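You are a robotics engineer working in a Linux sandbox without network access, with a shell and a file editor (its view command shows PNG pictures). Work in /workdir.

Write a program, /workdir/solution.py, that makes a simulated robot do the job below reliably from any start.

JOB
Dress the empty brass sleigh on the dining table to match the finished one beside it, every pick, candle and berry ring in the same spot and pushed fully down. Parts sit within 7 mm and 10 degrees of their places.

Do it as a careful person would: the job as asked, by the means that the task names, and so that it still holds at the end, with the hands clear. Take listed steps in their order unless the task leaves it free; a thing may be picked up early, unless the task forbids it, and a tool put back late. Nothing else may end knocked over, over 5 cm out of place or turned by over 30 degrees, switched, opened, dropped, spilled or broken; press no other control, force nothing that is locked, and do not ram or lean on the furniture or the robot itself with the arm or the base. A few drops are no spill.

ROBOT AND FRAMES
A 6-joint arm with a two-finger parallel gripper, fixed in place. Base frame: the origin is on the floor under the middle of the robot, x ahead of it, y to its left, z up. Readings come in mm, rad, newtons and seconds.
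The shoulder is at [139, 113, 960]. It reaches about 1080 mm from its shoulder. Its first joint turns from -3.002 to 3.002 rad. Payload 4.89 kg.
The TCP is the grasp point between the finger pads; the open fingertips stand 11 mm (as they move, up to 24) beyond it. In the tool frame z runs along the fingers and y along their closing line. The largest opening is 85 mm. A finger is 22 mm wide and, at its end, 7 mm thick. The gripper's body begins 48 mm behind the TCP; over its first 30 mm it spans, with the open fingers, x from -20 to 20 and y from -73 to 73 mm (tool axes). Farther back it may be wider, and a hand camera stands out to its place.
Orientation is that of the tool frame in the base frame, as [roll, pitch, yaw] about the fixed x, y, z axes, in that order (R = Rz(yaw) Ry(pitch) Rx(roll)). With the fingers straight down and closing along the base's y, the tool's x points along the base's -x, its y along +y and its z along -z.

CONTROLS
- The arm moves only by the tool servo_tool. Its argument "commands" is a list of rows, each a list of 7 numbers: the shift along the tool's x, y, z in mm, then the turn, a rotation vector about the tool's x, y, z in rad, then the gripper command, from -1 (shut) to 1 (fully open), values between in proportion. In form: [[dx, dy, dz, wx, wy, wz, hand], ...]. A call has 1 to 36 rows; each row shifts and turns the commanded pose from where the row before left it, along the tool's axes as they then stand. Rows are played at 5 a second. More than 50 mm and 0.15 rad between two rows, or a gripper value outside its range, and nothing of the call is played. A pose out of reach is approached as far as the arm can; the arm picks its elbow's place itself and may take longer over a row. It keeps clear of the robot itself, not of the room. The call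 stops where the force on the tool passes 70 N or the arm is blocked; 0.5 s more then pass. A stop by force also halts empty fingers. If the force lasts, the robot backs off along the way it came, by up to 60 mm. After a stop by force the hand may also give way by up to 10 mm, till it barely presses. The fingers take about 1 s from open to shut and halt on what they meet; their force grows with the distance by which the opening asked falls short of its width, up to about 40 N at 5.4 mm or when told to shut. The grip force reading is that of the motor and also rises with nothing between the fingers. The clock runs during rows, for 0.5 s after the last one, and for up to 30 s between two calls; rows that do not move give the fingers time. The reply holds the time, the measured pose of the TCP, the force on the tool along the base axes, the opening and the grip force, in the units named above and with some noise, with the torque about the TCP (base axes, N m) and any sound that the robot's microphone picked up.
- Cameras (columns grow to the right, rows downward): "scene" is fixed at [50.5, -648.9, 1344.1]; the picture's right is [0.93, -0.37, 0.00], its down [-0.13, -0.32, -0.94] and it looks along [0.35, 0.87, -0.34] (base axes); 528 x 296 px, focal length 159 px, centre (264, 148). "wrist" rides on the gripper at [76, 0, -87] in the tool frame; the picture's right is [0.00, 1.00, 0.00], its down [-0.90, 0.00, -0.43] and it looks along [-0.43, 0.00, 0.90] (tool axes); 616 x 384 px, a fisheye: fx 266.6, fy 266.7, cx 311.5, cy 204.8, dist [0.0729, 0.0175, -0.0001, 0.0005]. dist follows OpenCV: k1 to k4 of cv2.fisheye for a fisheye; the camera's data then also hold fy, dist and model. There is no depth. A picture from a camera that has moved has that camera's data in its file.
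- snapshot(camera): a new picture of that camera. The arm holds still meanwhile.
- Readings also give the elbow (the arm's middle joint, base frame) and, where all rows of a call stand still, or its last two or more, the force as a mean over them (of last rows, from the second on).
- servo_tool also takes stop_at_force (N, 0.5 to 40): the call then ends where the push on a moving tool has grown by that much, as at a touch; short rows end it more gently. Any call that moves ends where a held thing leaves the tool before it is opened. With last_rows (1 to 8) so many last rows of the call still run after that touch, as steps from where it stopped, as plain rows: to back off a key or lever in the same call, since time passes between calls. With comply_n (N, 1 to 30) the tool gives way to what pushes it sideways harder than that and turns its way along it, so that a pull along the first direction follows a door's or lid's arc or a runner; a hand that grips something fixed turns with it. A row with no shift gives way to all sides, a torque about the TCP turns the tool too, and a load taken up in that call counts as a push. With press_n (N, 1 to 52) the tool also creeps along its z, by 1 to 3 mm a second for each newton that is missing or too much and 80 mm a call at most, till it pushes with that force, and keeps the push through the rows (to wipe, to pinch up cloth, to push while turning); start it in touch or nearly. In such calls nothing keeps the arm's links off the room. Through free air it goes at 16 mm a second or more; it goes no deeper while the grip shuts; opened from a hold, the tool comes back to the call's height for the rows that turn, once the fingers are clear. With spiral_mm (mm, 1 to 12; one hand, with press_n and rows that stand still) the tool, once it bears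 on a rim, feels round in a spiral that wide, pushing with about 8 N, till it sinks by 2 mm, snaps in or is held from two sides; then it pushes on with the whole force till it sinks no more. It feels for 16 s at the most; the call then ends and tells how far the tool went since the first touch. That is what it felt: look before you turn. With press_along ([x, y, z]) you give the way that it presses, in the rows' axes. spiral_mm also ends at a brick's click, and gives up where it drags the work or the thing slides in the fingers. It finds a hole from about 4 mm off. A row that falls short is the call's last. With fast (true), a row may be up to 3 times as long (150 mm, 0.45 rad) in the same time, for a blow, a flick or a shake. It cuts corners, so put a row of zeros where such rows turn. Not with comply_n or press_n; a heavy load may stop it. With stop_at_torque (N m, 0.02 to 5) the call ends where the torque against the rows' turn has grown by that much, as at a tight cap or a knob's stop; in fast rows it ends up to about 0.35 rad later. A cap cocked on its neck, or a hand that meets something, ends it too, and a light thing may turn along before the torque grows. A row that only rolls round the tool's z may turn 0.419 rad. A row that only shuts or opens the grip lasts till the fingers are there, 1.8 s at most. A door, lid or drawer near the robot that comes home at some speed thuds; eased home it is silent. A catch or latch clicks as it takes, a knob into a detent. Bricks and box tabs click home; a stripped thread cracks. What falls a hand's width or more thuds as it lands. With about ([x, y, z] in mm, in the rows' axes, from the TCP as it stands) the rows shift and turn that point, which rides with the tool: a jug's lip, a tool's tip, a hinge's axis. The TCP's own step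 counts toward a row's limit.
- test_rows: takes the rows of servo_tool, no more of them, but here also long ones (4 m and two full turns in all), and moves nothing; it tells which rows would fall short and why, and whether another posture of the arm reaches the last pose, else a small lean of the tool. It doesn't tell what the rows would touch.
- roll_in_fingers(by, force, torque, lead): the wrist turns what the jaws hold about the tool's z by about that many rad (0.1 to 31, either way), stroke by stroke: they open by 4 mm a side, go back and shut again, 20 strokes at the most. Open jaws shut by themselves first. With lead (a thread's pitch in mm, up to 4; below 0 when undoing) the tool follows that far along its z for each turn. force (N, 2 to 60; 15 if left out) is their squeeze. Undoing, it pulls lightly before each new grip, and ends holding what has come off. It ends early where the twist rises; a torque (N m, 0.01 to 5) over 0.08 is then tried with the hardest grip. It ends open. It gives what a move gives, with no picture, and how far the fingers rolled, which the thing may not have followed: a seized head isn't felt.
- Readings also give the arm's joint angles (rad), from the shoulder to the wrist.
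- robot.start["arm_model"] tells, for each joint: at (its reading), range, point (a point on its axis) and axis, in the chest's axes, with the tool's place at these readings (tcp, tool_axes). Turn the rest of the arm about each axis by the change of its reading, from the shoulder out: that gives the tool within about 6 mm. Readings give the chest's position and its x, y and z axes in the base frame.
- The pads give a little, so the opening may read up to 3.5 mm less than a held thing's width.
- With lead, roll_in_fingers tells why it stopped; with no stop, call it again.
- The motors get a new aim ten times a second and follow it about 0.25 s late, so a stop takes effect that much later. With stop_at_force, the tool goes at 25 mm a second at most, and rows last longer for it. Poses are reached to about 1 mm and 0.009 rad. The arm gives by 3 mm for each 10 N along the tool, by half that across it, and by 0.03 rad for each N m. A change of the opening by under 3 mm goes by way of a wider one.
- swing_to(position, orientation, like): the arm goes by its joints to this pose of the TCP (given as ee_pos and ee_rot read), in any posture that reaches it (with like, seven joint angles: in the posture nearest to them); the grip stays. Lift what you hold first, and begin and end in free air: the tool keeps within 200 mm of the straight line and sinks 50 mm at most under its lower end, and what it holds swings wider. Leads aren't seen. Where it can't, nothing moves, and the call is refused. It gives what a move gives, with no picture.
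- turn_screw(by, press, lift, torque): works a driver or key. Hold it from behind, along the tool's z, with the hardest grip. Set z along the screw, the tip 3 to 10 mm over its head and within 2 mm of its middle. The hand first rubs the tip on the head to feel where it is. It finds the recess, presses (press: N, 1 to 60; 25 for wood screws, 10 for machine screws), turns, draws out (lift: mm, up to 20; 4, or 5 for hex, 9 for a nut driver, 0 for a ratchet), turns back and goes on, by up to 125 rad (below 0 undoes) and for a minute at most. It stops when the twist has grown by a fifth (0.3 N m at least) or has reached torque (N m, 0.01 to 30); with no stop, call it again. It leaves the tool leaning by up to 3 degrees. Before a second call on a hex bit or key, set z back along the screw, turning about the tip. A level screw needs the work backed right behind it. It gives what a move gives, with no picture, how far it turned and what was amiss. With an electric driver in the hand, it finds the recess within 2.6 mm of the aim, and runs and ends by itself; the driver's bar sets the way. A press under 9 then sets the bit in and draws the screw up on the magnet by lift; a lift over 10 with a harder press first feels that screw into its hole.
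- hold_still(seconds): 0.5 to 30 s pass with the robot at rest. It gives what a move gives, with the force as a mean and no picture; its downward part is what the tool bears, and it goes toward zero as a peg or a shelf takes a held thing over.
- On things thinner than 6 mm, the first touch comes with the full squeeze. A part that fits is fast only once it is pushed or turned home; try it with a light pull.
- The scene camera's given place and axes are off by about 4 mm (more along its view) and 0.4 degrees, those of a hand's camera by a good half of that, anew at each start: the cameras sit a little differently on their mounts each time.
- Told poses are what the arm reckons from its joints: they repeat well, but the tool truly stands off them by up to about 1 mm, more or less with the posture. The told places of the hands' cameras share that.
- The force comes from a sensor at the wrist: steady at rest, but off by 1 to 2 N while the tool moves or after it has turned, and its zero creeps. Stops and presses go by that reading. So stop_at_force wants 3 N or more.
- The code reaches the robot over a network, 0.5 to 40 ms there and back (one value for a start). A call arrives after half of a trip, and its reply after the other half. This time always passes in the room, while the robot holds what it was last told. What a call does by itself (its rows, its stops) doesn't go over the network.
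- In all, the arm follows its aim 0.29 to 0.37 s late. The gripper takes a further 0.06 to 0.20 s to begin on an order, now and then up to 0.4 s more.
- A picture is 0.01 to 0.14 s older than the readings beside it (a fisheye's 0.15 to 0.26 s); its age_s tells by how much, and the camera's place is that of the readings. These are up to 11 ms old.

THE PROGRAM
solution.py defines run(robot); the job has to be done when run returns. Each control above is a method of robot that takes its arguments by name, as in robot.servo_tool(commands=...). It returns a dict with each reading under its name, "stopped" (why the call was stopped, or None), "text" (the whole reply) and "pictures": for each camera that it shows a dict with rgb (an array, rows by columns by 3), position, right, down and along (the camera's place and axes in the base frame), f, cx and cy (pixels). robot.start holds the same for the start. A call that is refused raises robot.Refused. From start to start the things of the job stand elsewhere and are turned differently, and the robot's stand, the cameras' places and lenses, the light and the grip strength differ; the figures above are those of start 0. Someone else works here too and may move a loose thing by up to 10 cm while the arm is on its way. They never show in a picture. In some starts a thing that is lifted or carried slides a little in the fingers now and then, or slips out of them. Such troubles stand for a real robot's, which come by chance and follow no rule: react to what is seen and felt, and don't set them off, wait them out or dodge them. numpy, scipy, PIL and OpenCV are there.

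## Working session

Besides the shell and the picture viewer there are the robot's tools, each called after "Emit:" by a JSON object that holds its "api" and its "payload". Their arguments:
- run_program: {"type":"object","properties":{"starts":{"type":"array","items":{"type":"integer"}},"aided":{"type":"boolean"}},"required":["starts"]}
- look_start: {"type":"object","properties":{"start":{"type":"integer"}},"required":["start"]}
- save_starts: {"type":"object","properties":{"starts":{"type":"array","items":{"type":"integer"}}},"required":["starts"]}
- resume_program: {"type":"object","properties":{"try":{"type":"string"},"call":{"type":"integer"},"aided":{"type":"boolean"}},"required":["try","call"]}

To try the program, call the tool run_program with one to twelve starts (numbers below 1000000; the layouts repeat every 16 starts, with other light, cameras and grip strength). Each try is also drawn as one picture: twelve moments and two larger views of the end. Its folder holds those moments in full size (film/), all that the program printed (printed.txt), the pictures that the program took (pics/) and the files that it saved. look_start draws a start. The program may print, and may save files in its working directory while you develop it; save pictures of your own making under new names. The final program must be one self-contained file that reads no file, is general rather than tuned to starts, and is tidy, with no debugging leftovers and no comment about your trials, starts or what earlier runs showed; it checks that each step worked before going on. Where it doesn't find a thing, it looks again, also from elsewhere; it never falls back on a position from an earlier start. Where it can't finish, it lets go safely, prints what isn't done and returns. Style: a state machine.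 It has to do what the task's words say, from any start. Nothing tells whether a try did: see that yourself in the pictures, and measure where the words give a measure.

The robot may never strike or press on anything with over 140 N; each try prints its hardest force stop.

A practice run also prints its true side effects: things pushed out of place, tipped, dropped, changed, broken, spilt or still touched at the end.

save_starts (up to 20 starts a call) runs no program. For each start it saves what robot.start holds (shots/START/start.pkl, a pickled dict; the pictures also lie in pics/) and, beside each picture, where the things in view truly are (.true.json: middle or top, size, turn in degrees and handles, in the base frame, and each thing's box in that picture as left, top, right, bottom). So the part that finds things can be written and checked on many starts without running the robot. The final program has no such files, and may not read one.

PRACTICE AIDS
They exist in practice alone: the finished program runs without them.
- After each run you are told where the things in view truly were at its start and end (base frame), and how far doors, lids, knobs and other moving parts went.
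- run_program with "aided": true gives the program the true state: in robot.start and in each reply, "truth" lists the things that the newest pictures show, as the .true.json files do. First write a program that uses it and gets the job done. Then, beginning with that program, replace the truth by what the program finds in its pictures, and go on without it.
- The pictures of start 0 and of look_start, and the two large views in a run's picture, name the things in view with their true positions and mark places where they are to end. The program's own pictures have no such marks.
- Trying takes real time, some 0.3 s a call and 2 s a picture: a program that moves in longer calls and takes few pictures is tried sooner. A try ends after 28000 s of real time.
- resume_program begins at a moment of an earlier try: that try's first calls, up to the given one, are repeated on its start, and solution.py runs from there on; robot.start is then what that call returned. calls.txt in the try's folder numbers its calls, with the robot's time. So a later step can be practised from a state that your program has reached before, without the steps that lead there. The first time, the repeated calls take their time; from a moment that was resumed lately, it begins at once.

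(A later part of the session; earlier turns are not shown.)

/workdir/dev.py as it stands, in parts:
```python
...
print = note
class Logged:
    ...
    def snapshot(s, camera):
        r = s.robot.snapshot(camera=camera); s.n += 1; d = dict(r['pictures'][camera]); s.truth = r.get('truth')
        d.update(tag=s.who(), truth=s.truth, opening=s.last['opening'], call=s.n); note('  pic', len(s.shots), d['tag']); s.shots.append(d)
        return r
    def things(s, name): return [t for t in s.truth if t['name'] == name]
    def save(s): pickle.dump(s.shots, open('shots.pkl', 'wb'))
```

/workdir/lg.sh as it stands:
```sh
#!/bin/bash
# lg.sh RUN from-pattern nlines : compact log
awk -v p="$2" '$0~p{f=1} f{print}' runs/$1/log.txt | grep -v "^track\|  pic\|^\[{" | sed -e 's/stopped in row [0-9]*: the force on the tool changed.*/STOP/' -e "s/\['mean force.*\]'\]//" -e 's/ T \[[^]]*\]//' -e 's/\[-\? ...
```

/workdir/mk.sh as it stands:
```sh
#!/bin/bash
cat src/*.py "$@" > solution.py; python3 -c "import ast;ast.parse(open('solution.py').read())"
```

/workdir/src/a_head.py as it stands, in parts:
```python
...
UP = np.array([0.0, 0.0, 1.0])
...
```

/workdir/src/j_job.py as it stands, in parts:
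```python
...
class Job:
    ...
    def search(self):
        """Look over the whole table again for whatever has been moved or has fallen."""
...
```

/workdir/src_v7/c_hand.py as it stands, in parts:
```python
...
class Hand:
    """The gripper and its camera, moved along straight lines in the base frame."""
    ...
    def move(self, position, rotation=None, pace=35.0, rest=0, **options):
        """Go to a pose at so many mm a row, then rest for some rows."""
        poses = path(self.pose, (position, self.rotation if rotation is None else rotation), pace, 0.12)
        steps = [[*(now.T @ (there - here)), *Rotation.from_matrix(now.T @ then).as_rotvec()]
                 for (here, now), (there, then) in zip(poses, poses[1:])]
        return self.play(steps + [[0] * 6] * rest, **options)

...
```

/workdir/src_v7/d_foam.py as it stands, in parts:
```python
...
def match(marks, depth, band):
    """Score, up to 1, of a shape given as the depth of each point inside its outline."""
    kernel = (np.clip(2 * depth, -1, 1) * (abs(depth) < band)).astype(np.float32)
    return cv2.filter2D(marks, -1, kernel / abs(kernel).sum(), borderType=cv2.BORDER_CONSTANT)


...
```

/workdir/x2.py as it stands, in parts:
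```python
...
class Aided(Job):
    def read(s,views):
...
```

```bash
cd /workdir; grep -n "STATE" runs/028_start10/log.txt | head -40; ./lg.sh 028_start10 "STATE locate candle cup" 75 200 | tail -45; cat t66.py
```

```text
1:STATE survey None None tries 0
40:STATE locate candle cup 7 tries 0
48:STATE grasp candle cup 7 tries 0
55:STATE carry candle cup 7 tries 0 tilt 30 lean [-0.5, 0.0, 0.0] held [26.83, -0.31, 46.63]
60:STATE align candle cup 7 tries 0
64:STATE insert candle cup 7 tries 0 tilt 30 lean [-0.5, 0.0, 0.0] held [28.19, -0.1, 45.84]
67:STATE release candle cup 7 tries 0 tilt 30 lean [-0.5, 0.0, 0.0] held [28.19, -0.1, 45.84]
71:STATE verify candle cup 7 tries 0
74:STATE locate candle cup 10 tries 0
81:STATE grasp candle cup 10 tries 0
88:STATE carry candle cup 10 tries 0 tilt 30 lean [-0.5, 0.0, 0.0] held [27.32, -0.08, 47.16]
90:STATE dropped candle cup 10 tries 0
94:STATE search candle cup 10 tries 0
130:STATE search candle cup 10 tries 0
167:STATE search candle cup 10 tries 0
207:STATE search candle cup 10 tries 0
247:STATE locate taper 7 tries 0
256:STATE grasp taper 7 tries 0
263:STATE carry taper 7 tries 0 tilt 30 lean [-0.5, 0.0, 0.0] held [42.7, 0.49, 73.72]
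268:STATE align taper 7 tries 0
272:STATE insert taper 7 tries 0 tilt 30 lean [-0.5, 0.0, 0.0] held [42.59, -0.5, 73.8]
275:STATE release taper 7 tries 0 tilt 30 lean [-0.5, 0.0, 0.0] held [42.59, -0.5, 73.8]
279:STATE verify taper 7 tries 0
282:STATE locate berry ring 7 tries 0
289:STATE grasp berry ring 7 tries 0
296:STATE carry berry ring 7 tries 0 tilt 30 lean [-0.5, 0.0, 0.0] held [9.34, -0.08, 25.2]
301:STATE align berry ring 7 tries 0
305:STATE insert berry ring 7 tries 0 tilt 30 lean [-0.5, 0.0, 0.0] held [11.05, -0.35, 24.21]
308:STATE release berry ring 7 tries 0 tilt 30 lean [-0.5, 0.0, 0.0] held [11.05, -0.35, 24.21]
312:STATE verify berry ring 7 tries 0
315:STATE locate berry spike 8 tries 0
322:STATE grasp berry spike 8 tries 0
329:STATE carry berry spike 8 tries 0 tilt 30 lean [-0.5, 0.0, 0.0] held [67.91, 0.77, 117.25]
334:STATE align berry spike 8 tries 0
341:STATE insert berry spike 8 tries 0 tilt 30 lean [-0.5, 0.0, 0.0] held [65.75, 0.58, 118.53]
344:STATE release berry spike 8 tries 0 tilt 30 lean [-0.5, 0.0, 0.0] held [65.75, 0.58, 118.53]
348:STATE verify berry spike 8 tries 0
351:STATE locate berry spike 9 tries 0
358:STATE grasp berry spike 9 tries 0
365:STATE carry berry spike 9 tries 0 tilt 30 lean [-0.5, 0.0, 0.0] held [68.33, -0.65, 116.89]
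  # 57 travel<locate t 85.0 [872.1, -412.2, 886.7] [0.529, 3.007] F [0.7, 0.3, -1.2] w 33.5 0.0  
  # 58 travel<locate t 87.8 [726.4, -123.9, 886.0] [0.525, -2.817] F [-1.0, -2.3, -0.6] w 33.5 0.0  
  # 59 travel<locate t 89.8 [727.4, -124.3, 865.1] [0.525, -2.819] F [0.0, 0.7, 0.4] w 33.5 0.0  
  # 60 grip<locate t 91.5 [727.4, -124.3, 865.1] [0.525, -2.819] F [0.1, 0.4, 0.2] w 43.7 0.0  
sight_part locate candle cup 0.87 [728.5, -122.5, 765.3] off 2.12
STATE grasp candle cup 10 tries 0
  # 62 take<take t 92.5 [728.6, -122.6, 864.9] [0.525, -2.819] F [-0.4, 0.5, 0.2] w 43.7 0.0  
  # 63 take<take t 95.4 [728.2, -122.5, 819.5] [0.525, -2.819] F [0.5, 0.4, 0.3] w 43.7 0.2  
sight_part take candle cup 0.83 [728.5, -122.5, 765.3] off 0.0
  # 65 grip<close t 97.4 [728.1, -122.4, 819.8] [0.525, -2.819] F [0.6, 1.1, 1.1] w 25.1 37.9  
  # 66 grasp<g t 99.1 [727.8, -122.1, 851.3] [0.525, -2.819] F [0.7, 0.0, -0.4] w 12.4 1.8  
STATE carry candle cup 10 tries 0 tilt 30 lean [-0.5, 0.0, 0.0] held [27.32, -0.08, 47.16]
  # 67 travel<carry t 100.0 [728.3, -122.2, 860.5] [0.524, -2.818] F [-0.1, 0.4, 0.2] w 0.0 29.6 stopped in row 3: the held thing left the tool; the commanded pose is now the measured one ['heard: thu
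STATE dropped candle cup 10 tries 0
The candle cup has slipped out.
  # 68 grip<let_go t 101.9 [727.9, -122.2, 859.5] [0.527, -2.817] F [0.5, 0.2, 0.0] w 32.9 0.2  ['mean force: [0.4, 0.23, 0.04]', 'heard: thud, thud, thud, thud']
  # 69 let_go<dropped t 103.6 [727.9, -121.9, 890.0] [0.527, -2.817] F [0.3, 0.2, -0.5] w 32.9 0.0  
STATE search candle cup 10 tries 0
  # 70 travel<rise t 105.1 [727.9, -122.0, 1000.3] [0.526, -2.817] F [0.7, 0.3, -0.4] w 32.9 0.1  
  # 71 travel<rise t 106.6 [639.6, -122.0, 999.9] [0.265, -3.14] F [1.4, 0.9, -0.5] w 32.9 0.0  
  # 72 travel<rise t 108.3 [640.8, -121.7, 1100.6] [0.257, 3.135] F [1.3, 1.2, -0.6] w 32.9 0.1  
  # 73 grip<rise t 110.4 [640.8, -121.9, 1100.5] [0.256, 3.134] F [1.5, 2.0, -0.7] w 85.2 0.0  
  # 74 look_from<search t 112.1 [640.8, -51.1, 1080.5] [0.272, -3.135] F [0.8, 1.3, 0.0] w 85.2 0.1  
  # 76 look_from<search t 114.9 [638.3, -301.0, 1080.8] [0.264, 3.133] F [1.0, 1.8, 0.0] w 85.2 0.1  
  # 78 look_from<search t 117.7 [641.3, -550.2, 1080.6] [0.262, 3.141] F [0.9, 1.7, -1.1] w 85.2 0.1  
  # 80 look_from<search t 120.0 [803.8, -489.9, 1010.0] [0.265, -3.14] F [0.6, 1.1, -0.3] w 85.2 0.1  
  # 82 look_from<search t 122.2 [803.3, -341.3, 1011.4] [0.264, 3.136] F [1.1, 0.9, -0.3] w 85.2 0.1  
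  # 84 look_from<search t 124.2 [803.0, -210.1, 1010.4] [0.264, -3.138] F [0.9, 1.2, -0.4] w 85.2 0.1  
  # 86 look_from<search t 126.2 [803.7, -90.7, 1009.6] [0.264, -3.138] F [1.1, 1.0, -0.2] w 85.2 0.1  
  # 88 look_from<search t 128.4 [803.8, 49.5, 1011.0] [0.262, 3.136] F [0.9, 1.0, -0.4] w 85.2 0.1  
  # 90 look_from<search t 130.2 [798.7, 0.3, 1010.8] [0.263, -2.796] F [0.3, 0.7, -0.3] w 85.2 0.1  
  # 92 look_from<search t 132.0 [788.9, -78.9, 1009.3] [0.352, -2.789] F [0.2, 0.5, 0.3] w 85.2 0.1  
  # 94 look_from<search t 134.2 [727.3, -221.6, 980.8] [0.349, 3.135] F [1.1, 1.4, -0.2] w 85.2 0.0  
  # 96 look_from<search t 136.4 [728.5, -362.0, 980.2] [0.264, -3.14] F [1.0, 1.7, -0.3] w 85.2 0.1  
  # 98 look_from<search t 139.2 [707.8, -627.2, 980.5] [0.527, 2.789] F [1.8, 2.2, -0.4] w 85.2 0.1  
  # 100 look_from<search t 141.2 [667.2, -725.9, 941.2] [0.524, 3.136] F [1.1, 1.1, 0.1] w 85.2 0.0  
  # 102 look_from<search t 142.8 [690.3, -731.2, 959.9] [0.44, -3.14] F [1.2, 1.0, -0.1] w 85.2 0.0  
find_rings add_rings [[717.26, -531.79, 760.0], [713.26, -653.79, 760.0]]
STATE search candle cup 10 tries 0
  # 104 travel<rise t 158.2 [641.7, -679.8, 960.4] [0.442, -3.14] F [1.7, 0.8, -0.7] w 85.2 0.1  
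  # 105 travel<rise t 159.3 [643.0, -680.3, 999.6] [0.44, -3.14] F [1.4, 1.0, -1.0] w 85.2 0.0  
  # 106 travel<rise t 160.8 [639.5, -550.1, 999.8] [0.262, 3.142] F [1.1, 0.7, -0.2] w 85.2 0.0  
  # 107 travel<rise t 162.5 [640.6, -550.4, 1100.2] [0.26, 3.138] F [1.2, 1.2, -0.6] w 85.2 0.0  
  # 108 grip<rise t 163.8 [640.6, -550.5, 1100.1] [0.26, 3.138] F [1.1, 1.4, -0.6] w 85.2 0.1  
  # 109 look_from<search t 167.9 [639.5, -50.9, 1080.0] [0.272, -3.136] F [1.1, 1.0, -0.4] w 85.2 0.0  
# per carry: the opening after closing, and along the carry; shift of the seen foot
import re,glob,sys,numpy as np
for f in sorted(glob.glob('runs/*/log.txt')):
    if not re.search(sys.argv[1],f): continue
    out=[]; W=[]; name=None
    for l in open(f):
        m=re.match(r'STATE grasp (.*?) (\d+) tries',l)
        if m: name=m[1]; W=[]
        m=re.search(r'# \d+ (grasp<g|travel<carry|align<g) .* w (\S+) (\S+)',l)
        if m and name: W.append(float(m[2]))
        if re.match(r'STATE (insert|dropped)',l) and name:
            if W and np.ptp(W)>0.25: out.append(f'{name}:{W[0]}>{W[-1]}')
            name=None
    print(f.split('/')[1],*out)
```

```bash
cd /workdir; cat > t80.py <<'E'
import re,glob,sys,numpy as np
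from collections import defaultdict
D=defaultdict(list)
for f in sorted(glob.glob('runs/*/log.txt')):
    if int(f[5:8])<int(sys.argv[1]): continue
    name=None
    for l in open(f):
        m=re.match(r'STATE grasp (.*?) (\d+) tries',l)
        if m: name=m[1]; W=[]; G=[]; yaw=None
        m=re.search(r'# \d+ (grip<close|grasp<g|travel<carry|align<g) t \S+ (\[.*?\]) (\[.*?\]) .* w (\S+) (\S+)',l)
        if m and name: W.append(float(m[4])); G.append(float(m[5])); yaw=yaw or eval(m[3])[2]
        m=re.match(r'STATE (insert|dropped)',l)
        if m and name:
            if W: D[name].append((f[5:-8],W,G,m[1],yaw))
            name=None
for k,v in D.items():
    w=np.array([x[1][0] for x in v]); print(k,len(v),'close',np.percentile(w,[0,5,25,50,75,95,100]).round(1),'drops',sum(x[3]=='dropped' for x in v))
    for x in v:
        if x[3]=='dropped': print('    ',x[0],x[1],x[2][0])
print(sorted((x[1][0],x[1][1],x[2][0]) for x in D['candle cup']))
E
python3 t80.py 11
```

```text
candle cup 98 close [24.8 25.1 25.8 26.7 26.9 26.9 27.2] drops 3
     020_start3 [25.2, 25.2, 0.0, 0.0, 0.0] 25.5
     022_start7 [26.9, 26.9] 31.8
     028_start10 [25.1, 12.4, 0.0] 37.9
taper 96 close [17.1 17.2 17.5 17.6 17.7 17.7 18. ] drops 3
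     020_start0 [17.2, 17.2, 0.0, 0.0, 0.0] 39.8
     021_start1 [17.1, 17.1] 44.7
     022_start11 [17.6, 17.6] 22.7
berry ring 97 close [32.8 33.2 33.7 34.4 35.1 35.6 35.7] drops 7
     020_start5 [33.9, 33.9, 0.0, 0.0, 0.0] 25.8
     021_start4 [33.7, 33.7] 37.4
     022_start13 [33.6, 33.6] 21.6
     025_start15 [35.2, 35.2, 0.0] 33.6
     025_start25 [34.9, 34.9, 20.4, 0.0] 30.8
     026_start117 [33.7, 33.7, 0.0, 0.0] 22.6
     026_start25 [35.3, 35.3, 32.8, 0.0] 30.1
berry spike 97 close [17.2 17.2 17.7 17.9 18.  18.1 18.2] drops 4
     020_start0 [18.0, 18.0, 0.0, 0.0, 0.0] 39.8
     020_start5 [17.6, 17.6, 0.0, 0.0, 0.0] 25.8
     021_start1 [17.9, 17.9] 44.9
     022_start8 [18.1, 18.1] 37.8
reindeer 49 close [34.5 34.6 34.7 34.8 34.9 34.9 35. ] drops 3
     020_start3 [34.9, 34.9, 0.0, 0.0, 0.0] 26.0
     022_start11 [34.8, 34.8] 22.7
     022_start8 [34.8, 34.8] 37.4
cone 49 close [33.8 34.3 34.5 34.7 34.8 34.9 35. ] drops 2
     020_start5 [34.7, 34.7, 0.0, 0.0, 0.0] 25.5
     021_start2 [34.9, 34.9] 26.4
blue ball 51 close [35.5 35.5 35.5 35.6 35.7 35.7 35.7] drops 3
     021_start4 [35.7, 35.7] 36.6
     021_start6 [35.5, 35.5] 24.8
     022_start13 [35.7, 35.7] 22.8
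gold ball 50 close [35.5 35.5 35.5 35.6 35.7 35.7 35.7] drops 5
     020_start0 [35.6, 35.6, 0.0, 0.0, 0.0] 39.6
     021_start2 [35.5, 35.5] 27.3
     021_start6 [35.5, 35.5] 24.8
     022_start7 [35.5, 35.5] 31.5
     022_start8 [35.6, 35.6] 37.9
poinsettia 98 close [43.6 44.  44.5 44.8 44.9 45.  45.1] drops 4
     020_start3 [44.7, 44.7, 0.0, 0.0, 0.0] 25.9
     021_start2 [44.9, 44.9] 27.0
     021_start4 [44.9, 44.9] 36.6
     022_start11 [44.8, 44.8] 22.8
fir 96 close [38.8 38.9 39.2 39.7 39.9 40.  40.2] drops 5
     020_start3 [39.9, 39.9, 0.0, 0.0] 25.6
     020_start5 [40.0, 40.0, 0.0, 0.0, 0.0] 25.5
     021_start1 [39.9, 39.5] 43.9
     021_start6 [38.9, 38.9] 24.7
     022_start13 [39.1, 39.1] 21.3
[(24.8, 24.8, 30.3), (24.8, 24.8, 30.5), (24.8, 24.8, 30.6), (24.8, 24.8, 37.3), (24.9, 24.9, 21.9), (25.1, 12.4, 37.9), (25.1, 25.1, 37.7), (25.2, 25.2, 21.0), (25.2, 25.2, 22.0), (25.2, 25.2, 22.7), (25.2, 25.2, 24.8), (25.2, 25.2, 25.5), (25.2, 25.2, 25.7), (25.2, 25.2, 26.6), (25.2, 25.2, 27.5), (25.2, 25.2, 32.8), (25.2, 25.2, 35.2), (25.2, 25.2, 36.2), (25.2, 25.2, 36.9), (25.3, 25.3, 33.8), (25.5, 25.5, 39.6), (25.6, 25.6, 34.2), (25.8, 25.8, 22.2), (25.8, 25.8, 36.6), (25.8, 25.8, 45.2), (25.9, 25.9, 22.6), (26.0, 24.8, 45.7), (26.0, 26.0, 30.7), (26.0, 26.0, 35.8), (26.0, 26.0, 41.0), (26.1, 26.1, 19.4), (26.4, 26.4, 20.7), (26.4, 26.4, 22.5), (26.4, 26.4, 22.6), (26.4, 26.4, 22.7), (26.4, 26.4, 23.1), (26.4, 26.4, 25.4), (26.4, 26.4, 33.9), (26.4, 26.4, 34.2), (26.4, 26.4, 35.8), (26.4, 26.4, 43.6), (26.4, 26.4, 43.8), (26.5, 26.5, 22.6), (26.5, 26.5, 27.8), (26.6, 26.6, 25.4), (26.7, 26.7, 20.4), (26.7, 26.7, 21.6), (26.7, 26.7, 22.2), (26.7, 26.7, 23.4), (26.7, 26.7, 23.7), (26.7, 26.7, 24.7), (26.7, 26.7, 35.7), (26.7, 26.7, 37.8), (26.7, 26.7, 38.0),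 (26.7, 26.7, 38.2), (26.7, 26.7, 38.7), (26.7, 26.7, 41.2), (26.8, 26.8, 23.0), (26.8, 26.8, 23.9), (26.8, 26.8, 24.2), (26.8, 26.8, 24.5), (26.8, 26.8, 25.1), (26.8, 26.8, 27.6), (26.8, 26.8, 31.1), (26.8, 26.8, 33.2), (26.8, 26.8, 33.5), (26.8, 26.8, 33.7), (26.8, 26.8, 35.9), (26.8, 26.8, 39.4), (26.9, 26.9, 19.6), (26.9, 26.9, 20.8), (26.9, 26.9, 22.2), (26.9, 26.9, 22.3), (26.9, 26.9, 23.0), (26.9, 26.9, 23.1), (26.9, 26.9, 23.2), (26.9, 26.9, 23.2), (26.9, 26.9, 25.7), (26.9, 26.9, 25.8), (26.9, 26.9, 26.6), (26.9, 26.9, 28.0), (26.9, 26.9, 28.1), (26.9, 26.9, 28.8), (26.9, 26.9, 30.3), (26.9, 26.9, 30.9), (26.9, 26.9, 30.9), (26.9, 26.9, 31.7), (26.9, 26.9, 31.8), (26.9, 26.9, 33.4), (26.9, 26.9, 33.4), (26.9, 26.9, 35.6), (26.9, 26.9, 35.9), (26.9, 26.9, 37.1), (26.9, 26.9, 37.2), (26.9, 26.9, 37.3), (27.0, 27.0, 23.1), (27.0, 27.0, 44.7), (27.2, 26.8, 45.0)]
```

```bash
cd /workdir; sed -n 60,70p runs/028_start10/calls.txt | cut -c1-200; grep -n "cup" runs/013_start10/log.txt | head -20; cat x4.py | head -40
```

```text
60 91.5 s servo_tool
61 91.6 s snapshot
62 92.5 s servo_tool
63 95.4 s servo_tool
64 95.4 s snapshot
65 97.4 s servo_tool
66 99.1 s servo_tool
67 100.0 s servo_tool
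68 101.9 s servo_tool
69 103.6 s servo_tool
70 105.1 s servo_tool
25:rack [727.71, -290.76, 765.3] 0.27 [('candle cup', 0.72), ('candle cup', 0.67), ('cone', 0.72), ('blue ball', 0.84), ('gold ball', 0.57), ('reindeer', 0.51)]
28:approach candle cup 7 [30.0, 46.15, -7.51, 6.0] 5.33 5.39
34:sight candle cup 0.91 [727.05, -190.33, 765.3] [728.55, -188.33, 765.3]
48:align candle cup target [871.7, -412.79, 831.73] exp [872.06, -413.38, 832.55] seen [871.61, -413.32, 832.55]
51:insert candle cup short -1.1 off [0.27, 0.58] [-0.7, 0.0, 0.0]
53:pressed candle cup -1.1 [-0.17, 2.19, 5.03]
58:approach candle cup 10 [30.0, 18.57, -7.6, 6.0] 6.0 5.39
64:sight candle cup 0.88 [727.05, -123.53, 765.3] [729.05, -121.53, 765.3]
78:align candle cup target [890.92, -269.91, 831.69] exp [892.37, -270.86, 831.73] seen [891.5, -270.52, 831.73]
81:insert candle cup short -0.9 off [0.14, 0.36] [-0.7, 0.0, 0.0]
83:pressed candle cup -1.0 [-0.17, 2.84, 5.42]
542:final candle cup 0.14 2.5
543:final candle cup 0.34 9.34
def run(robot):
    r=Logged(robot); j=Job(r); j.survey(); h=j.hand
    for kind,name in ((REINDEER,'reindeer pick'),(POINSETTIA,'poinsettia pick')):
        p=min([p for p in j.parts if p.kind is kind],key=lambda p:p.foot[1]); j.part=p; j.hole=6
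        j.travel(p.foot+kind.hover*UP,attitude(p.yaw,30)); h.grip(kind.width+16)
        p.foot=sight_part([h.look()],kind,p.foot,12,p.hidden)[1]
        out=[]
        for y in (12,12,12,-3,-3,0,0):
            ok=h.move(p.foot+kind.grip*UP,attitude(p.yaw+y,30),pace=5,rest=1); h.grip(0); w=h.opening; h.grip(kind.width+6); h.look()
            out.append((y,w,min(r.things(name),key=lambda t:t['centre'][1])['yaw']+90-round(p.yaw)))
        builtins.print(kind.name,out)
        h.move(p.foot+kind.hover*UP,pace=8)
    r.save()
```

```bash
cd /workdir; cat > x9.py <<'E'
def run(robot):
    r=Logged(robot); h=Hand(r); h.command=-1.0
    def cups(): 
        r.snapshot('wrist'); return [(np.round(t['centre'],1).tolist(),t.get('tilt')) for t in r.things('candle cup') if abs(t['centre'][1]+122)<60]
    builtins.print(h.position,h.opening,cups())
    for i in range(8):
        h.move(h.position+6*UP,pace=8); builtins.print(h.position,h.opening,h.reply['stopped'],cups())
    r.save()
E
./mk.sh dev.py x3.py x9.py
```

```text
(no output)
```

Emit:
{"api": "resume_program", "payload": {"try": "028_start10", "call": 65, "aided": true}}

```text
start 10: the program ran to its end; ended at 105 s after 17 calls; force stops 0; side effects: none; picture: runs/029_start10/film.png
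truly, at the start (base frame, mm): brass sleigh middle [854.0, -340.0, 822.0], turned -98.0 degrees; poinsettia pick middle [751.0, 75.0, 797.0], turned -98.0 degrees; poinsettia pick middle [739.0, -4.0, 797.0], turned -98.0 degrees; berry spike middle [831.0, 98.0, 835.0], turned -98.0 degrees; berry spike middle [809.0, -50.0, 835.0], turned -98.0 degrees; snowy fir pick middle [905.0, 87.0, 842.0], turned -98.0 degrees; short taper middle [819.0, 25.0, 819.0], turned -98.0 degrees; short taper middle [893.0, 14.0, 819.0], turned -98.0 degrees; snowy fir pick middle [883.0, -61.0, 842.0], turned -98.0 degrees; candle cup middle [728.0, -121.0, 790.0], turned -90.0 degrees; candle cup middle [728.0, -188.0, 790.0], turned -90.0 degrees; cone pick middle [728.0, -255.0, 804.0], turned -90.0 degrees; ball pick middle [728.0, -322.0, 800.0], turned -90.0 degrees; ball pick middle [728.0, -389.0, 800.0], turned -90.0 degrees; reindeer pick middle [729.0, -458.0, 813.0], turned -90.0 degrees; berry ring middle [717.0, -530.0, 765.0], turned -28.0 degrees
truly, at the end (base frame, mm): brass sleigh middle [854.0, -340.0, 822.0], turned -98.0 degrees; poinsettia pick middle [751.0, 75.0, 797.0], turned -98.0 degrees; poinsettia pick middle [739.0, -4.0, 797.0], turned -98.0 degrees; berry spike middle [831.0, 98.0, 835.0], turned -98.0 degrees; berry spike middle [809.0, -50.0, 835.0], turned -98.0 degrees; snowy fir pick middle [905.0, 87.0, 842.0], turned -98.0 degrees; short taper middle [819.0, 25.0, 819.0], turned -98.0 degrees; short taper middle [893.0, 14.0, 819.0], turned -98.0 degrees; snowy fir pick middle [883.0, -61.0, 842.0], turned -98.0 degrees; candle cup middle [722.0, -125.0, 798.0], turned -76.0 degrees; candle cup middle [872.0, -412.0, 822.0], turned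 -99.0 degrees; cone pick middle [728.0, -257.0, 804.0], turned -90.0 degrees; ball pick middle [728.0, -324.0, 800.0], turned -90.0 degrees; ball pick middle [728.0, -391.0, 800.0], turned -90.0 degrees; reindeer pick middle [729.0, -460.0, 813.0], turned -90.0 degrees; pick rail middle [728.0, -290.0, 772.0], turned -90.0 degrees
[ 727.9 -122.2  819.6] 25.1 [([728.0, -122.0, 790.0], 0)]
[ 728.3 -122.6  825. ] 25.1 None [([728.0, -123.0, 796.0], 0)]
[ 727.9 -122.7  831.1] 25.1 None [([728.0, -123.0, 802.0], 0)]
[ 728.1 -122.9  837.5] 25.1 None [([728.0, -123.0, 808.0], 0)]
[ 728.2 -122.8  843.3] 25.1 None [([728.0, -123.0, 814.0], 0)]
[ 728.4 -122.6  849.4] 20.8 None [([723.0, -126.0, 798.0], 93)]
[ 728.2 -122.8  853.1] 0.0 stopped in row 1: the held thing left the tool; the commanded pose is now the measured one [([722.0, -125.0, 798.0], 93)]
[ 728.2 -123.   859.5] 0.0 None [([722.0, -125.0, 798.0], 93)]
[ 728.  -122.8  865.2] 0.0 None [([722.0, -125.0, 798.0], 93)]
```

```bash
cd /workdir; cat src/d_foam.py src/g_fallen.py src/h_grasp.py; awk 'length>120' src/*.py; ./mk.sh; cat > unused.py <<'E'
import ast,collections
src=open('solution.py').read(); t=ast.parse(src)
uses=collections.Counter()
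for n in ast.walk(t):
    if isinstance(n,ast.Name) and isinstance(n.ctx,ast.Load): uses[n.id]+=1
    if isinstance(n,ast.Attribute) and isinstance(n.ctx,ast.Load): uses[n.attr]+=1
defs=set()
for n in ast.walk(t):
    if isinstance(n,(ast.FunctionDef,ast.ClassDef)): defs.add(n.name)
    if isinstance(n,ast.alias): defs.add((n.asname or n.name).split('.')[0])
    if isinstance(n,ast.Name) and isinstance(n.ctx,ast.Store): defs.add(n.id)
    if isinstance(n,ast.Attribute) and isinstance(n.ctx,ast.Store): defs.add(n.attr)
    if isinstance(n,ast.arg): defs.add(n.arg)
print('unused',[d for d in defs if not uses[d]])
import builtins
names={n.id for n in ast.walk(t) if isinstance(n,ast.Name)}
print('undefined',[n for n in names if n not in defs and not hasattr(builtins,n)])
E
python3 unused.py
```

```text
# ---------------------------------------------------------------- seeing against the foam

def marks_on_foam(view, points, step):
    """+1 where something small and dark covers the foam, -1 on bare foam, 0 off it."""
    colour = view.sample(points)
    ground = cv2.morphologyEx(cv2.GaussianBlur(colour, (0, 0), 1 / step), cv2.MORPH_CLOSE, disc(int(16 / step) | 1)) + 1
    white = np.percentile(view.rgb[..., 2], 99)
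    foam = (ground[..., 2] > 0.35 * white) & (ground[..., 2] > 0.68 * ground[..., 0])
    return np.clip((0.68 - colour[..., 2] / ground[..., 2]) / 0.15, -1, 1) * foam


def match(marks, depth, band):
    """Score, up to 1, of a shape given as the depth of each point inside its outline."""
    kernel = (np.clip(2 * depth, -1, 1) * (abs(depth) < band)).astype(np.float32)
    return cv2.filter2D(marks, -1, kernel / abs(kernel).sum(), borderType=cv2.BORDER_CONSTANT)


def eyelet_scores(marks, step):
    radius = apart(patch(np.zeros(3), (9, 9), step), np.zeros(3))
    return match(marks, EYELET_RADIUS - radius, 3)


def find_eyelet(view, expected, within=8.0):
    """The middle of the eyelet near a place, or None. Where glare hides its ring, its dark bore tells."""
    step = 0.25
    points = patch(at(expected, FOAM), (within + 12, within + 12), step)
    red, radius = view.sample(points)[..., 0], apart(patch(np.zeros(3), (6, 6), step), np.zeros(3))
    score = eyelet_scores(marks_on_foam(view, points, step), step)
    score += match(1 - 2 * red / (np.percentile(red, 90) + 1), BORE_RADIUS - radius, 1.5)
    score[apart(points, expected) > within] = -1
    return points[peak(score)] if score.max() > 0.55 else None


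def find_tip(view, expected, eyelet, within=(30, 11)):
    """The point of a stem held over the foam at a known height, or None."""
    step = 0.25
    shadow = view.slide(expected, FOAM)
    sight = shadow - view.origin
    slope = -sight[2] / apart(shadow, view.origin)
    points = patch(shadow, np.add(within, 12), step, bearing(sight))
    marks = marks_on_foam(view, points, step)
    marks[apart(points, eyelet) < EYELET_RADIUS + 1] = 0
    cell = patch(np.zeros(3), (10, 7), step)
    scale = (view.origin[2] - FOAM) / (view.origin[2] - expected[2])
    depth = np.max([scale * min(STEM_RADIUS, 0.8 + 0.55 * h) - apart(cell, [scale * h / slope, 0])
                    for h in np.arange(0, 30, 0.5)], axis=0)
    score = match(marks, depth, 3)
    score[~Frame(shadow, bearing(sight)).covers(points, within)] = -1
    return view.slide(points[peak(score)], expected[2]) if score.max() > 0.4 else None


@dataclass
class Frame:
    """The place and turn of a sleigh or a rack."""
    origin: np.ndarray
    yaw: float

    def place(self, local, z):
        local = np.asarray(local, float)
        level = self.origin[:2] + local @ turn(self.yaw)[:2, :2].T
        return np.concatenate([level, np.broadcast_to(z, local.shape[:-1])[..., None]], axis=-1)

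    def local(self, points):
        return (points - self.origin) @ turn(self.yaw)[:, :2]

    def covers(self, points, half):
        return np.all(abs(self.local(points)) < half, axis=-1)


def fit_layout(scores, points, step, layout, yaws):
    """The frame that puts a layout's spots on the best scores of their maps."""
    best = (-np.inf, None)
    for yaw in yaws:
        total = 0
        for score, (x, y) in zip(scores, layout @ turn(yaw)[:2, :2].T / step):
            total = total + cv2.warpAffine(score, np.float32([[1, 0, -y], [0, 1, -x]]), score.shape[::-1])
        if total.max() / len(layout) > best[0]:
            best = (total.max() / len(layout), Frame(points[peak(total)], yaw))
    return best


# ---------------------------------------------------------------- seeing a fallen part

def height_map(blocks):
    """A function that gives the top of the blocks, or of the table, under points."""
    corner, tops = np.array([400, -1100]), np.full((800, 1600), TABLE, np.float32)
    for row in blocks:
        reach = int(row[3] + np.hypot(*row[4:6])) + 1
        points = patch(at(row, 0).round(), (reach, reach), 1).reshape(-1, 3)
        cells = np.clip(points[level_gaps(points, row[None])[:, 0] < 0, :2] - corner, 0, np.array(tops.shape) - 1)
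        np.maximum.at(tops, tuple(cells.astype(int).T), row[2])
    return lambda points: cv2.remap(tops, np.float32(points[..., 1::-1] - corner[::-1]), None,
                                    cv2.INTER_NEAREST, borderValue=TABLE)


def covered(view, parts):
    """The pixels that some parts cover, with a margin."""
    mask = np.zeros(view.rgb.shape[:2], np.float32)
    for part in parts:
        for level, radius in zip(*part.kind.slices()):
            centre = part.foot + level * part.axis
            size = view.focal[0] * (radius + 3) / np.linalg.norm(centre - view.origin)
            cv2.circle(mask, view.project(centre).round().astype(int).tolist(), round(size), 1, -1)
    return mask


def mark_new(view, old, kind, ground, known, vacated):
    """The view, with the head and the stem of a part that an older view from there lacks as its colours.

    Its "ground" becomes the height at which each line of sight meets something known. The known
    parts are left out of account. In the vacated places, the colour alone counts.
    """
    rays = view.rays()
    sights = view.origin + 300 * rays
    now, then = (np.log(cv2.GaussianBlur(rgb, (0, 0), 0.7) + 10)
                 for rgb in (np.float32(view.rgb), old.sample(sights)))
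    changed = ramp(np.ptp(now - then, axis=-1) + 0.4 * abs(np.mean(now - then, axis=-1)), 0.08, 0.22)
    changed = np.maximum(changed, covered(view, vacated))
    free = view.colours["free"] * (rays @ view.axes[2] > 0.45) * (1 - covered(view, known))
    slopes, meets = rays / np.minimum(rays[..., 2:], -0.1), np.full(free.shape, TABLE, np.float32)
    for z in np.arange(TABLE + 3, 900, 4):
        meets[ground(view.origin + slopes * (z - view.origin[2])) > z] = z
    # Brass mirrors whatever is near it, so a change in it means little.
    free *= 1 - 0.85 * cv2.dilate(old.sample(sights, old.colours["gold"]), np.ones((5, 5)))
    head = changed * view.colours[kind.colour]
    if other := {REINDEER: "silver", POINSETTIA: "wreath"}.get(kind):
        unclipped = view.rgb[..., 1] < 245
        head += changed * view.colours[other] * (1 - old.sample(sights, old.colours[other])) * unclipped
    bridged = cv2.morphologyEx(head, cv2.MORPH_CLOSE, disc(15 if kind is RING else 5))
    head = np.maximum(head, binary_fill_holes(bridged > 0.5))
    head = cv2.morphologyEx(head, cv2.MORPH_OPEN, disc(9))
    thin = cv2.morphologyEx(abs(now - then).max(axis=-1), cv2.MORPH_TOPHAT, disc(13))
    stem = ramp(thin, 0.06, 0.2) * (1 - cv2.dilate(head, disc(3))) * (1 - view.colours["silver"])
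    marked = copy(view)
    marked.colours = {"head": head * free, "stem": stem * free, "free": free, "ground": meets}
    return marked


def axis_frame(heading, pitch):
    """A rotation whose z points toward a heading and so far above the level."""
    return turn(heading) @ Rotation.from_euler("y", 90 - pitch, degrees=True).as_matrix()


def overlap(view, kind, rims):
    """The pixels of a part, given as its rims, that a view bears out, less those that it speaks against."""
    pixels = view.project(rims)
    low = np.clip(pixels.min(axis=(0, 1)).astype(int), 0, np.array(view.rgb.shape[1::-1]) - 1)
    window = tuple(slice(a, max(a, int(b)) + 2) for a, b in zip(low[::-1], pixels.max(axis=(0, 1))[::-1]))
    head, stem, free, ground = (view.colours[name][window] for name in ("head", "stem", "free", "ground"))
    tops = np.zeros((2, *free.shape), np.float32)
    fine = ((pixels - low) * 16).astype(np.int32)
    for i, (_, radius) in enumerate(kind.outline[1:]):
        cv2.fillConvexPoly(tops[int(radius == 3)], cv2.convexHull(np.concatenate(fine[i:i + 2])),
                           rims[i:i + 2, :, 2].mean() + radius / 2, shift=4)
    on_head, on_stem = tops > ground - 3
    return (head - 0.35 * free)[on_head].sum() + 2 * (stem - 0.25 * free)[on_stem & ~on_head].sum()


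def fit_fallen(views, kind, ground, spot):
    """The best fit of a part whose head is near a spot: its score and the Part."""
    form = REINDEER_BODY if kind is REINDEER else kind
    levels, radii = np.array(form.outline).T
    around = np.radians(np.arange(0, 360, 30))
    shape = np.dstack([np.outer(radii, np.cos(around)), np.outer(radii, np.sin(around)),
                       np.outer(levels - form.waist, np.ones(12))])
    area = 2 * np.trapezoid(radii, levels) * sum((v.focal[0] / np.linalg.norm(v.origin - spot)) ** 2 for v in views)

    def rims_at(pose):
        return pose[:3] + shape @ axis_frame(*pose[3:]).T

    def misfit(pose):
        rims = rims_at(pose)
        sunk = np.clip(ground(rims) - rims[..., 2], 0, 4).mean() + max(TABLE - rims[..., 2].min(), 0)
        return 0.02 * sunk - sum(overlap(view, form, rims) for view in views) / area

    guesses = []
    for guess in sorted((np.r_[spot, heading, pitch] for pitch in range(-80, 81, 20)
                         for heading in np.arange(0, 360, 15 / np.cos(np.radians(pitch)))), key=misfit):
        if all(axis_frame(*guess[3:])[:, 2] @ axis_frame(*other[3:])[:, 2] < 0.8 for other in guesses):
            guesses.append(guess)

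    def polish(guess):
        options = {"initial_simplex": guess + 8 * np.eye(6, 5), "xatol": 0.3, "fatol": 1e-3}
        return minimize(misfit, guess, method="Nelder-Mead", options=options).x

    best = min(map(polish, guesses[:6]), key=misfit)
    best = min(map(polish, (best, best * (1, 1, 1, 1, -1) + (0, 0, 0, 180, 0))), key=misfit)
    score = -misfit(best)
    # A ring shows its tilt badly, but one that is this low lies flat.
    flat = kind is RING and best[2] - np.median(ground(rims_at(best))) < 13.5
    best[4] = 90 if flat else best[4]
    gap = np.min(rims_at(best)[..., 2] - ground(rims_at(best)))
    best[2] -= gap if abs(gap) < 7 or flat and gap > 0 else 0
    axis = axis_frame(*best[3:])[:, 2]
    axis *= -1 if kind is RING and axis[2] < 0 else 1
    return score, Part(kind, best[:3] - form.waist * axis, axis=axis, fallen=not (flat and best[2] < TABLE + 6))


def find_fallen(views, kind, ground, sleigh):
    """The part of a kind that lies anywhere in views from mark_new, or None."""
    grid = patch(at(sleigh.origin + (-70, 30, 0), 0), (170, 510), 5)
    cells = np.array([grid + z * UP for z in np.arange(TABLE, 900, 5)])
    shares = np.array([seen_share(views, "head", layer, 3) * (layer[..., 2] > ground(layer)) for layer in cells])
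    shares, fits = gaussian_filter(shares, 1.3), [(0.18, None)]
    while shares.max() > 0.25 and len(fits) < 4:
        blobs, _ = label(shares > 0.7 * shares.max())
        blob = cells[blobs == blobs[peak(shares)]]
        spot = blob.mean(axis=0)
        best_placed = sorted(views, key=lambda v: -v.sample(blob[None, :999], v.colours["head"]).sum()
                             / np.linalg.norm(v.origin - spot))
        fits.append(fit_fallen(best_placed[:6], kind, ground, spot))
        shares[:, apart(grid, spot) < 40] = 0
    return max(fits, key=lambda fit: fit[0])[1]


# ---------------------------------------------------------------- handling a fallen part

# Points of a pad that may come to bear on the part, in the tool frame, the firmest hold first.
CONTACTS = np.array([(0, 0, 8), (0, 0, 14), (0, 0, 19), (-8, 0, 20), (8, 0, 20)])
RUN_UP = 40.0  # the last of the way to a part, which the hand goes along its fingers


@dataclass
class Grasp:
    pose: tuple
    contact: np.ndarray
    tilt: float  # between the fingers and the part's axis
    final: bool  # whether the part can go into the sleigh in this hold


def arm_room(balls, pose, blocks):
    """The clearance of hand and wrist, where the arm can take a pose and keeps off the chairs to its left."""
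    position, rotation = pose
    if rotation[2, 2] > -0.46 or not (in_reach(*pose) and in_reach(position + 100 * UP, rotation)):
        return -np.inf
    joints = np.array(posture(*pose)[:2])
    if joints[0, 1] > max(0, position[1] - 20) and joints[0, 0] < position[0] - 70:
        return -np.inf
    arm = np.c_[(joints - position) @ rotation, (55, 60)]
    return min(clearance(arm, pose, blocks), clearance(balls, pose, near(blocks, position - 90 * rotation[:, 2], 150)))


def grasps(part, blocks, whim):
    """The ways in which there is room to take a part as it lies, the best first, or shuffled by whim."""
    kind, balls = part.kind, hand_balls(part.kind.width + 14)
    upright = axis_frame(bearing(part.axis), np.degrees(np.arcsin(part.axis[2])))
    levels = {kind.hold} | {h for h in kind.waist + np.arange(-50, 51, 25)
                            if np.interp(h, *zip(*kind.outline), left=0, right=0) > 8}
    # Only a pick or candle that lies flat on the table is seen well enough to go straight in.
    plain = kind is not RING and max(part.foot[2], part.head[2] - kind.width / 2) < TABLE + 12
    tilts = (5, 15, 30, 45, 60, 75, 90) if kind is RING else (35, 45, 60, 75, 90, 105, 120, 135)
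    ranked = []
    for tilt, flip in product(tilts, (0, 180)):
        options = []
        for spin, level, (rank, contact) in product(range(0, 360, 15), levels, enumerate(CONTACTS)):
            rotation = upright @ turn(spin) @ attitude(0, tilt) @ turn(flip)
            position = part.foot + level * part.axis - rotation @ contact
            if all((room := arm_room(balls, (position - back * rotation[:, 2], rotation), blocks)) > 0.5
                   for back in (RUN_UP, 0)):
                final = plain and tilt <= 45 and not flip and level == kind.hold
                merit = min(room, 4) + 4 * final - 0.2 * rank - 3 * abs(rotation[2, 1]) - 2 * rotation[2, 2]
                options.append((merit + whim * np.random.rand(), Grasp((position, rotation), contact, tilt, final)))
        ranked += sorted(options, key=lambda option: option[0])[-1:]
    return [grasp for _, grasp in sorted(ranked, key=lambda option: -option[0])]


def resting_pose(kind, held, spots, blocks, edge):
    """The pose at which the hand lays what it holds on the table with the most room, or None.

    A ring is laid flat, anything else on its side and so that the hand can get at its head.
    """
    across = np.cross((0, 1, 0), held[1])
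    across /= np.linalg.norm(across)
    own = np.array([across, np.cross(held[1], across), held[1]])
    hand, body = hand_balls(kind.width + 14), part_balls(kind, *held)
    best, choice = -np.inf, None
    for pitch, heading, spin in product((90, 72, 55) if kind is RING else (10,), range(0, 360, 10), (0, 180)):
        rotation = axis_frame(heading, pitch) @ turn(spin) @ own
        centres = body[:, :3] @ rotation.T
        bottom = np.min(centres[:, 2] - body[:, 3] * np.cos(np.radians(pitch)))
        fall = max(bottom - np.min(hand[:, :3] @ rotation[2]), 0)
        again = attitude(0, 30) if kind is RING else axis_frame(heading, 5) @ attitude(0, 45)
        for spot in spots if fall < 15 else ():
            pose = spot - at(centres.mean(axis=0), bottom - fall), rotation
            room, around = arm_room(hand, pose, blocks), clearance(body, pose, np.vstack([blocks, edge]))
            if room > 2 and around > 5:
                head = pose[0] + rotation @ (held[0] + kind.hold * held[1])
                later = arm_room(hand, (at(head - 10 * again[:, 2], TABLE + 28), again), blocks)
                merit = min(room, 8) + min(around, 30) / 3 + np.clip(later, -9, 15) - fall / 3 + pitch / 4
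                if merit > best:
                    best, choice = merit, pose
    return choice


unused ['_', '__init__']
undefined ['reason']
```

```bash
cd /workdir; cp -r src src_v8; ./mk.sh; cp solution.py clean_v8.py; tail -5 solution.py
```

```text
        return self.search


def run(robot):
    Job(robot).run()
```

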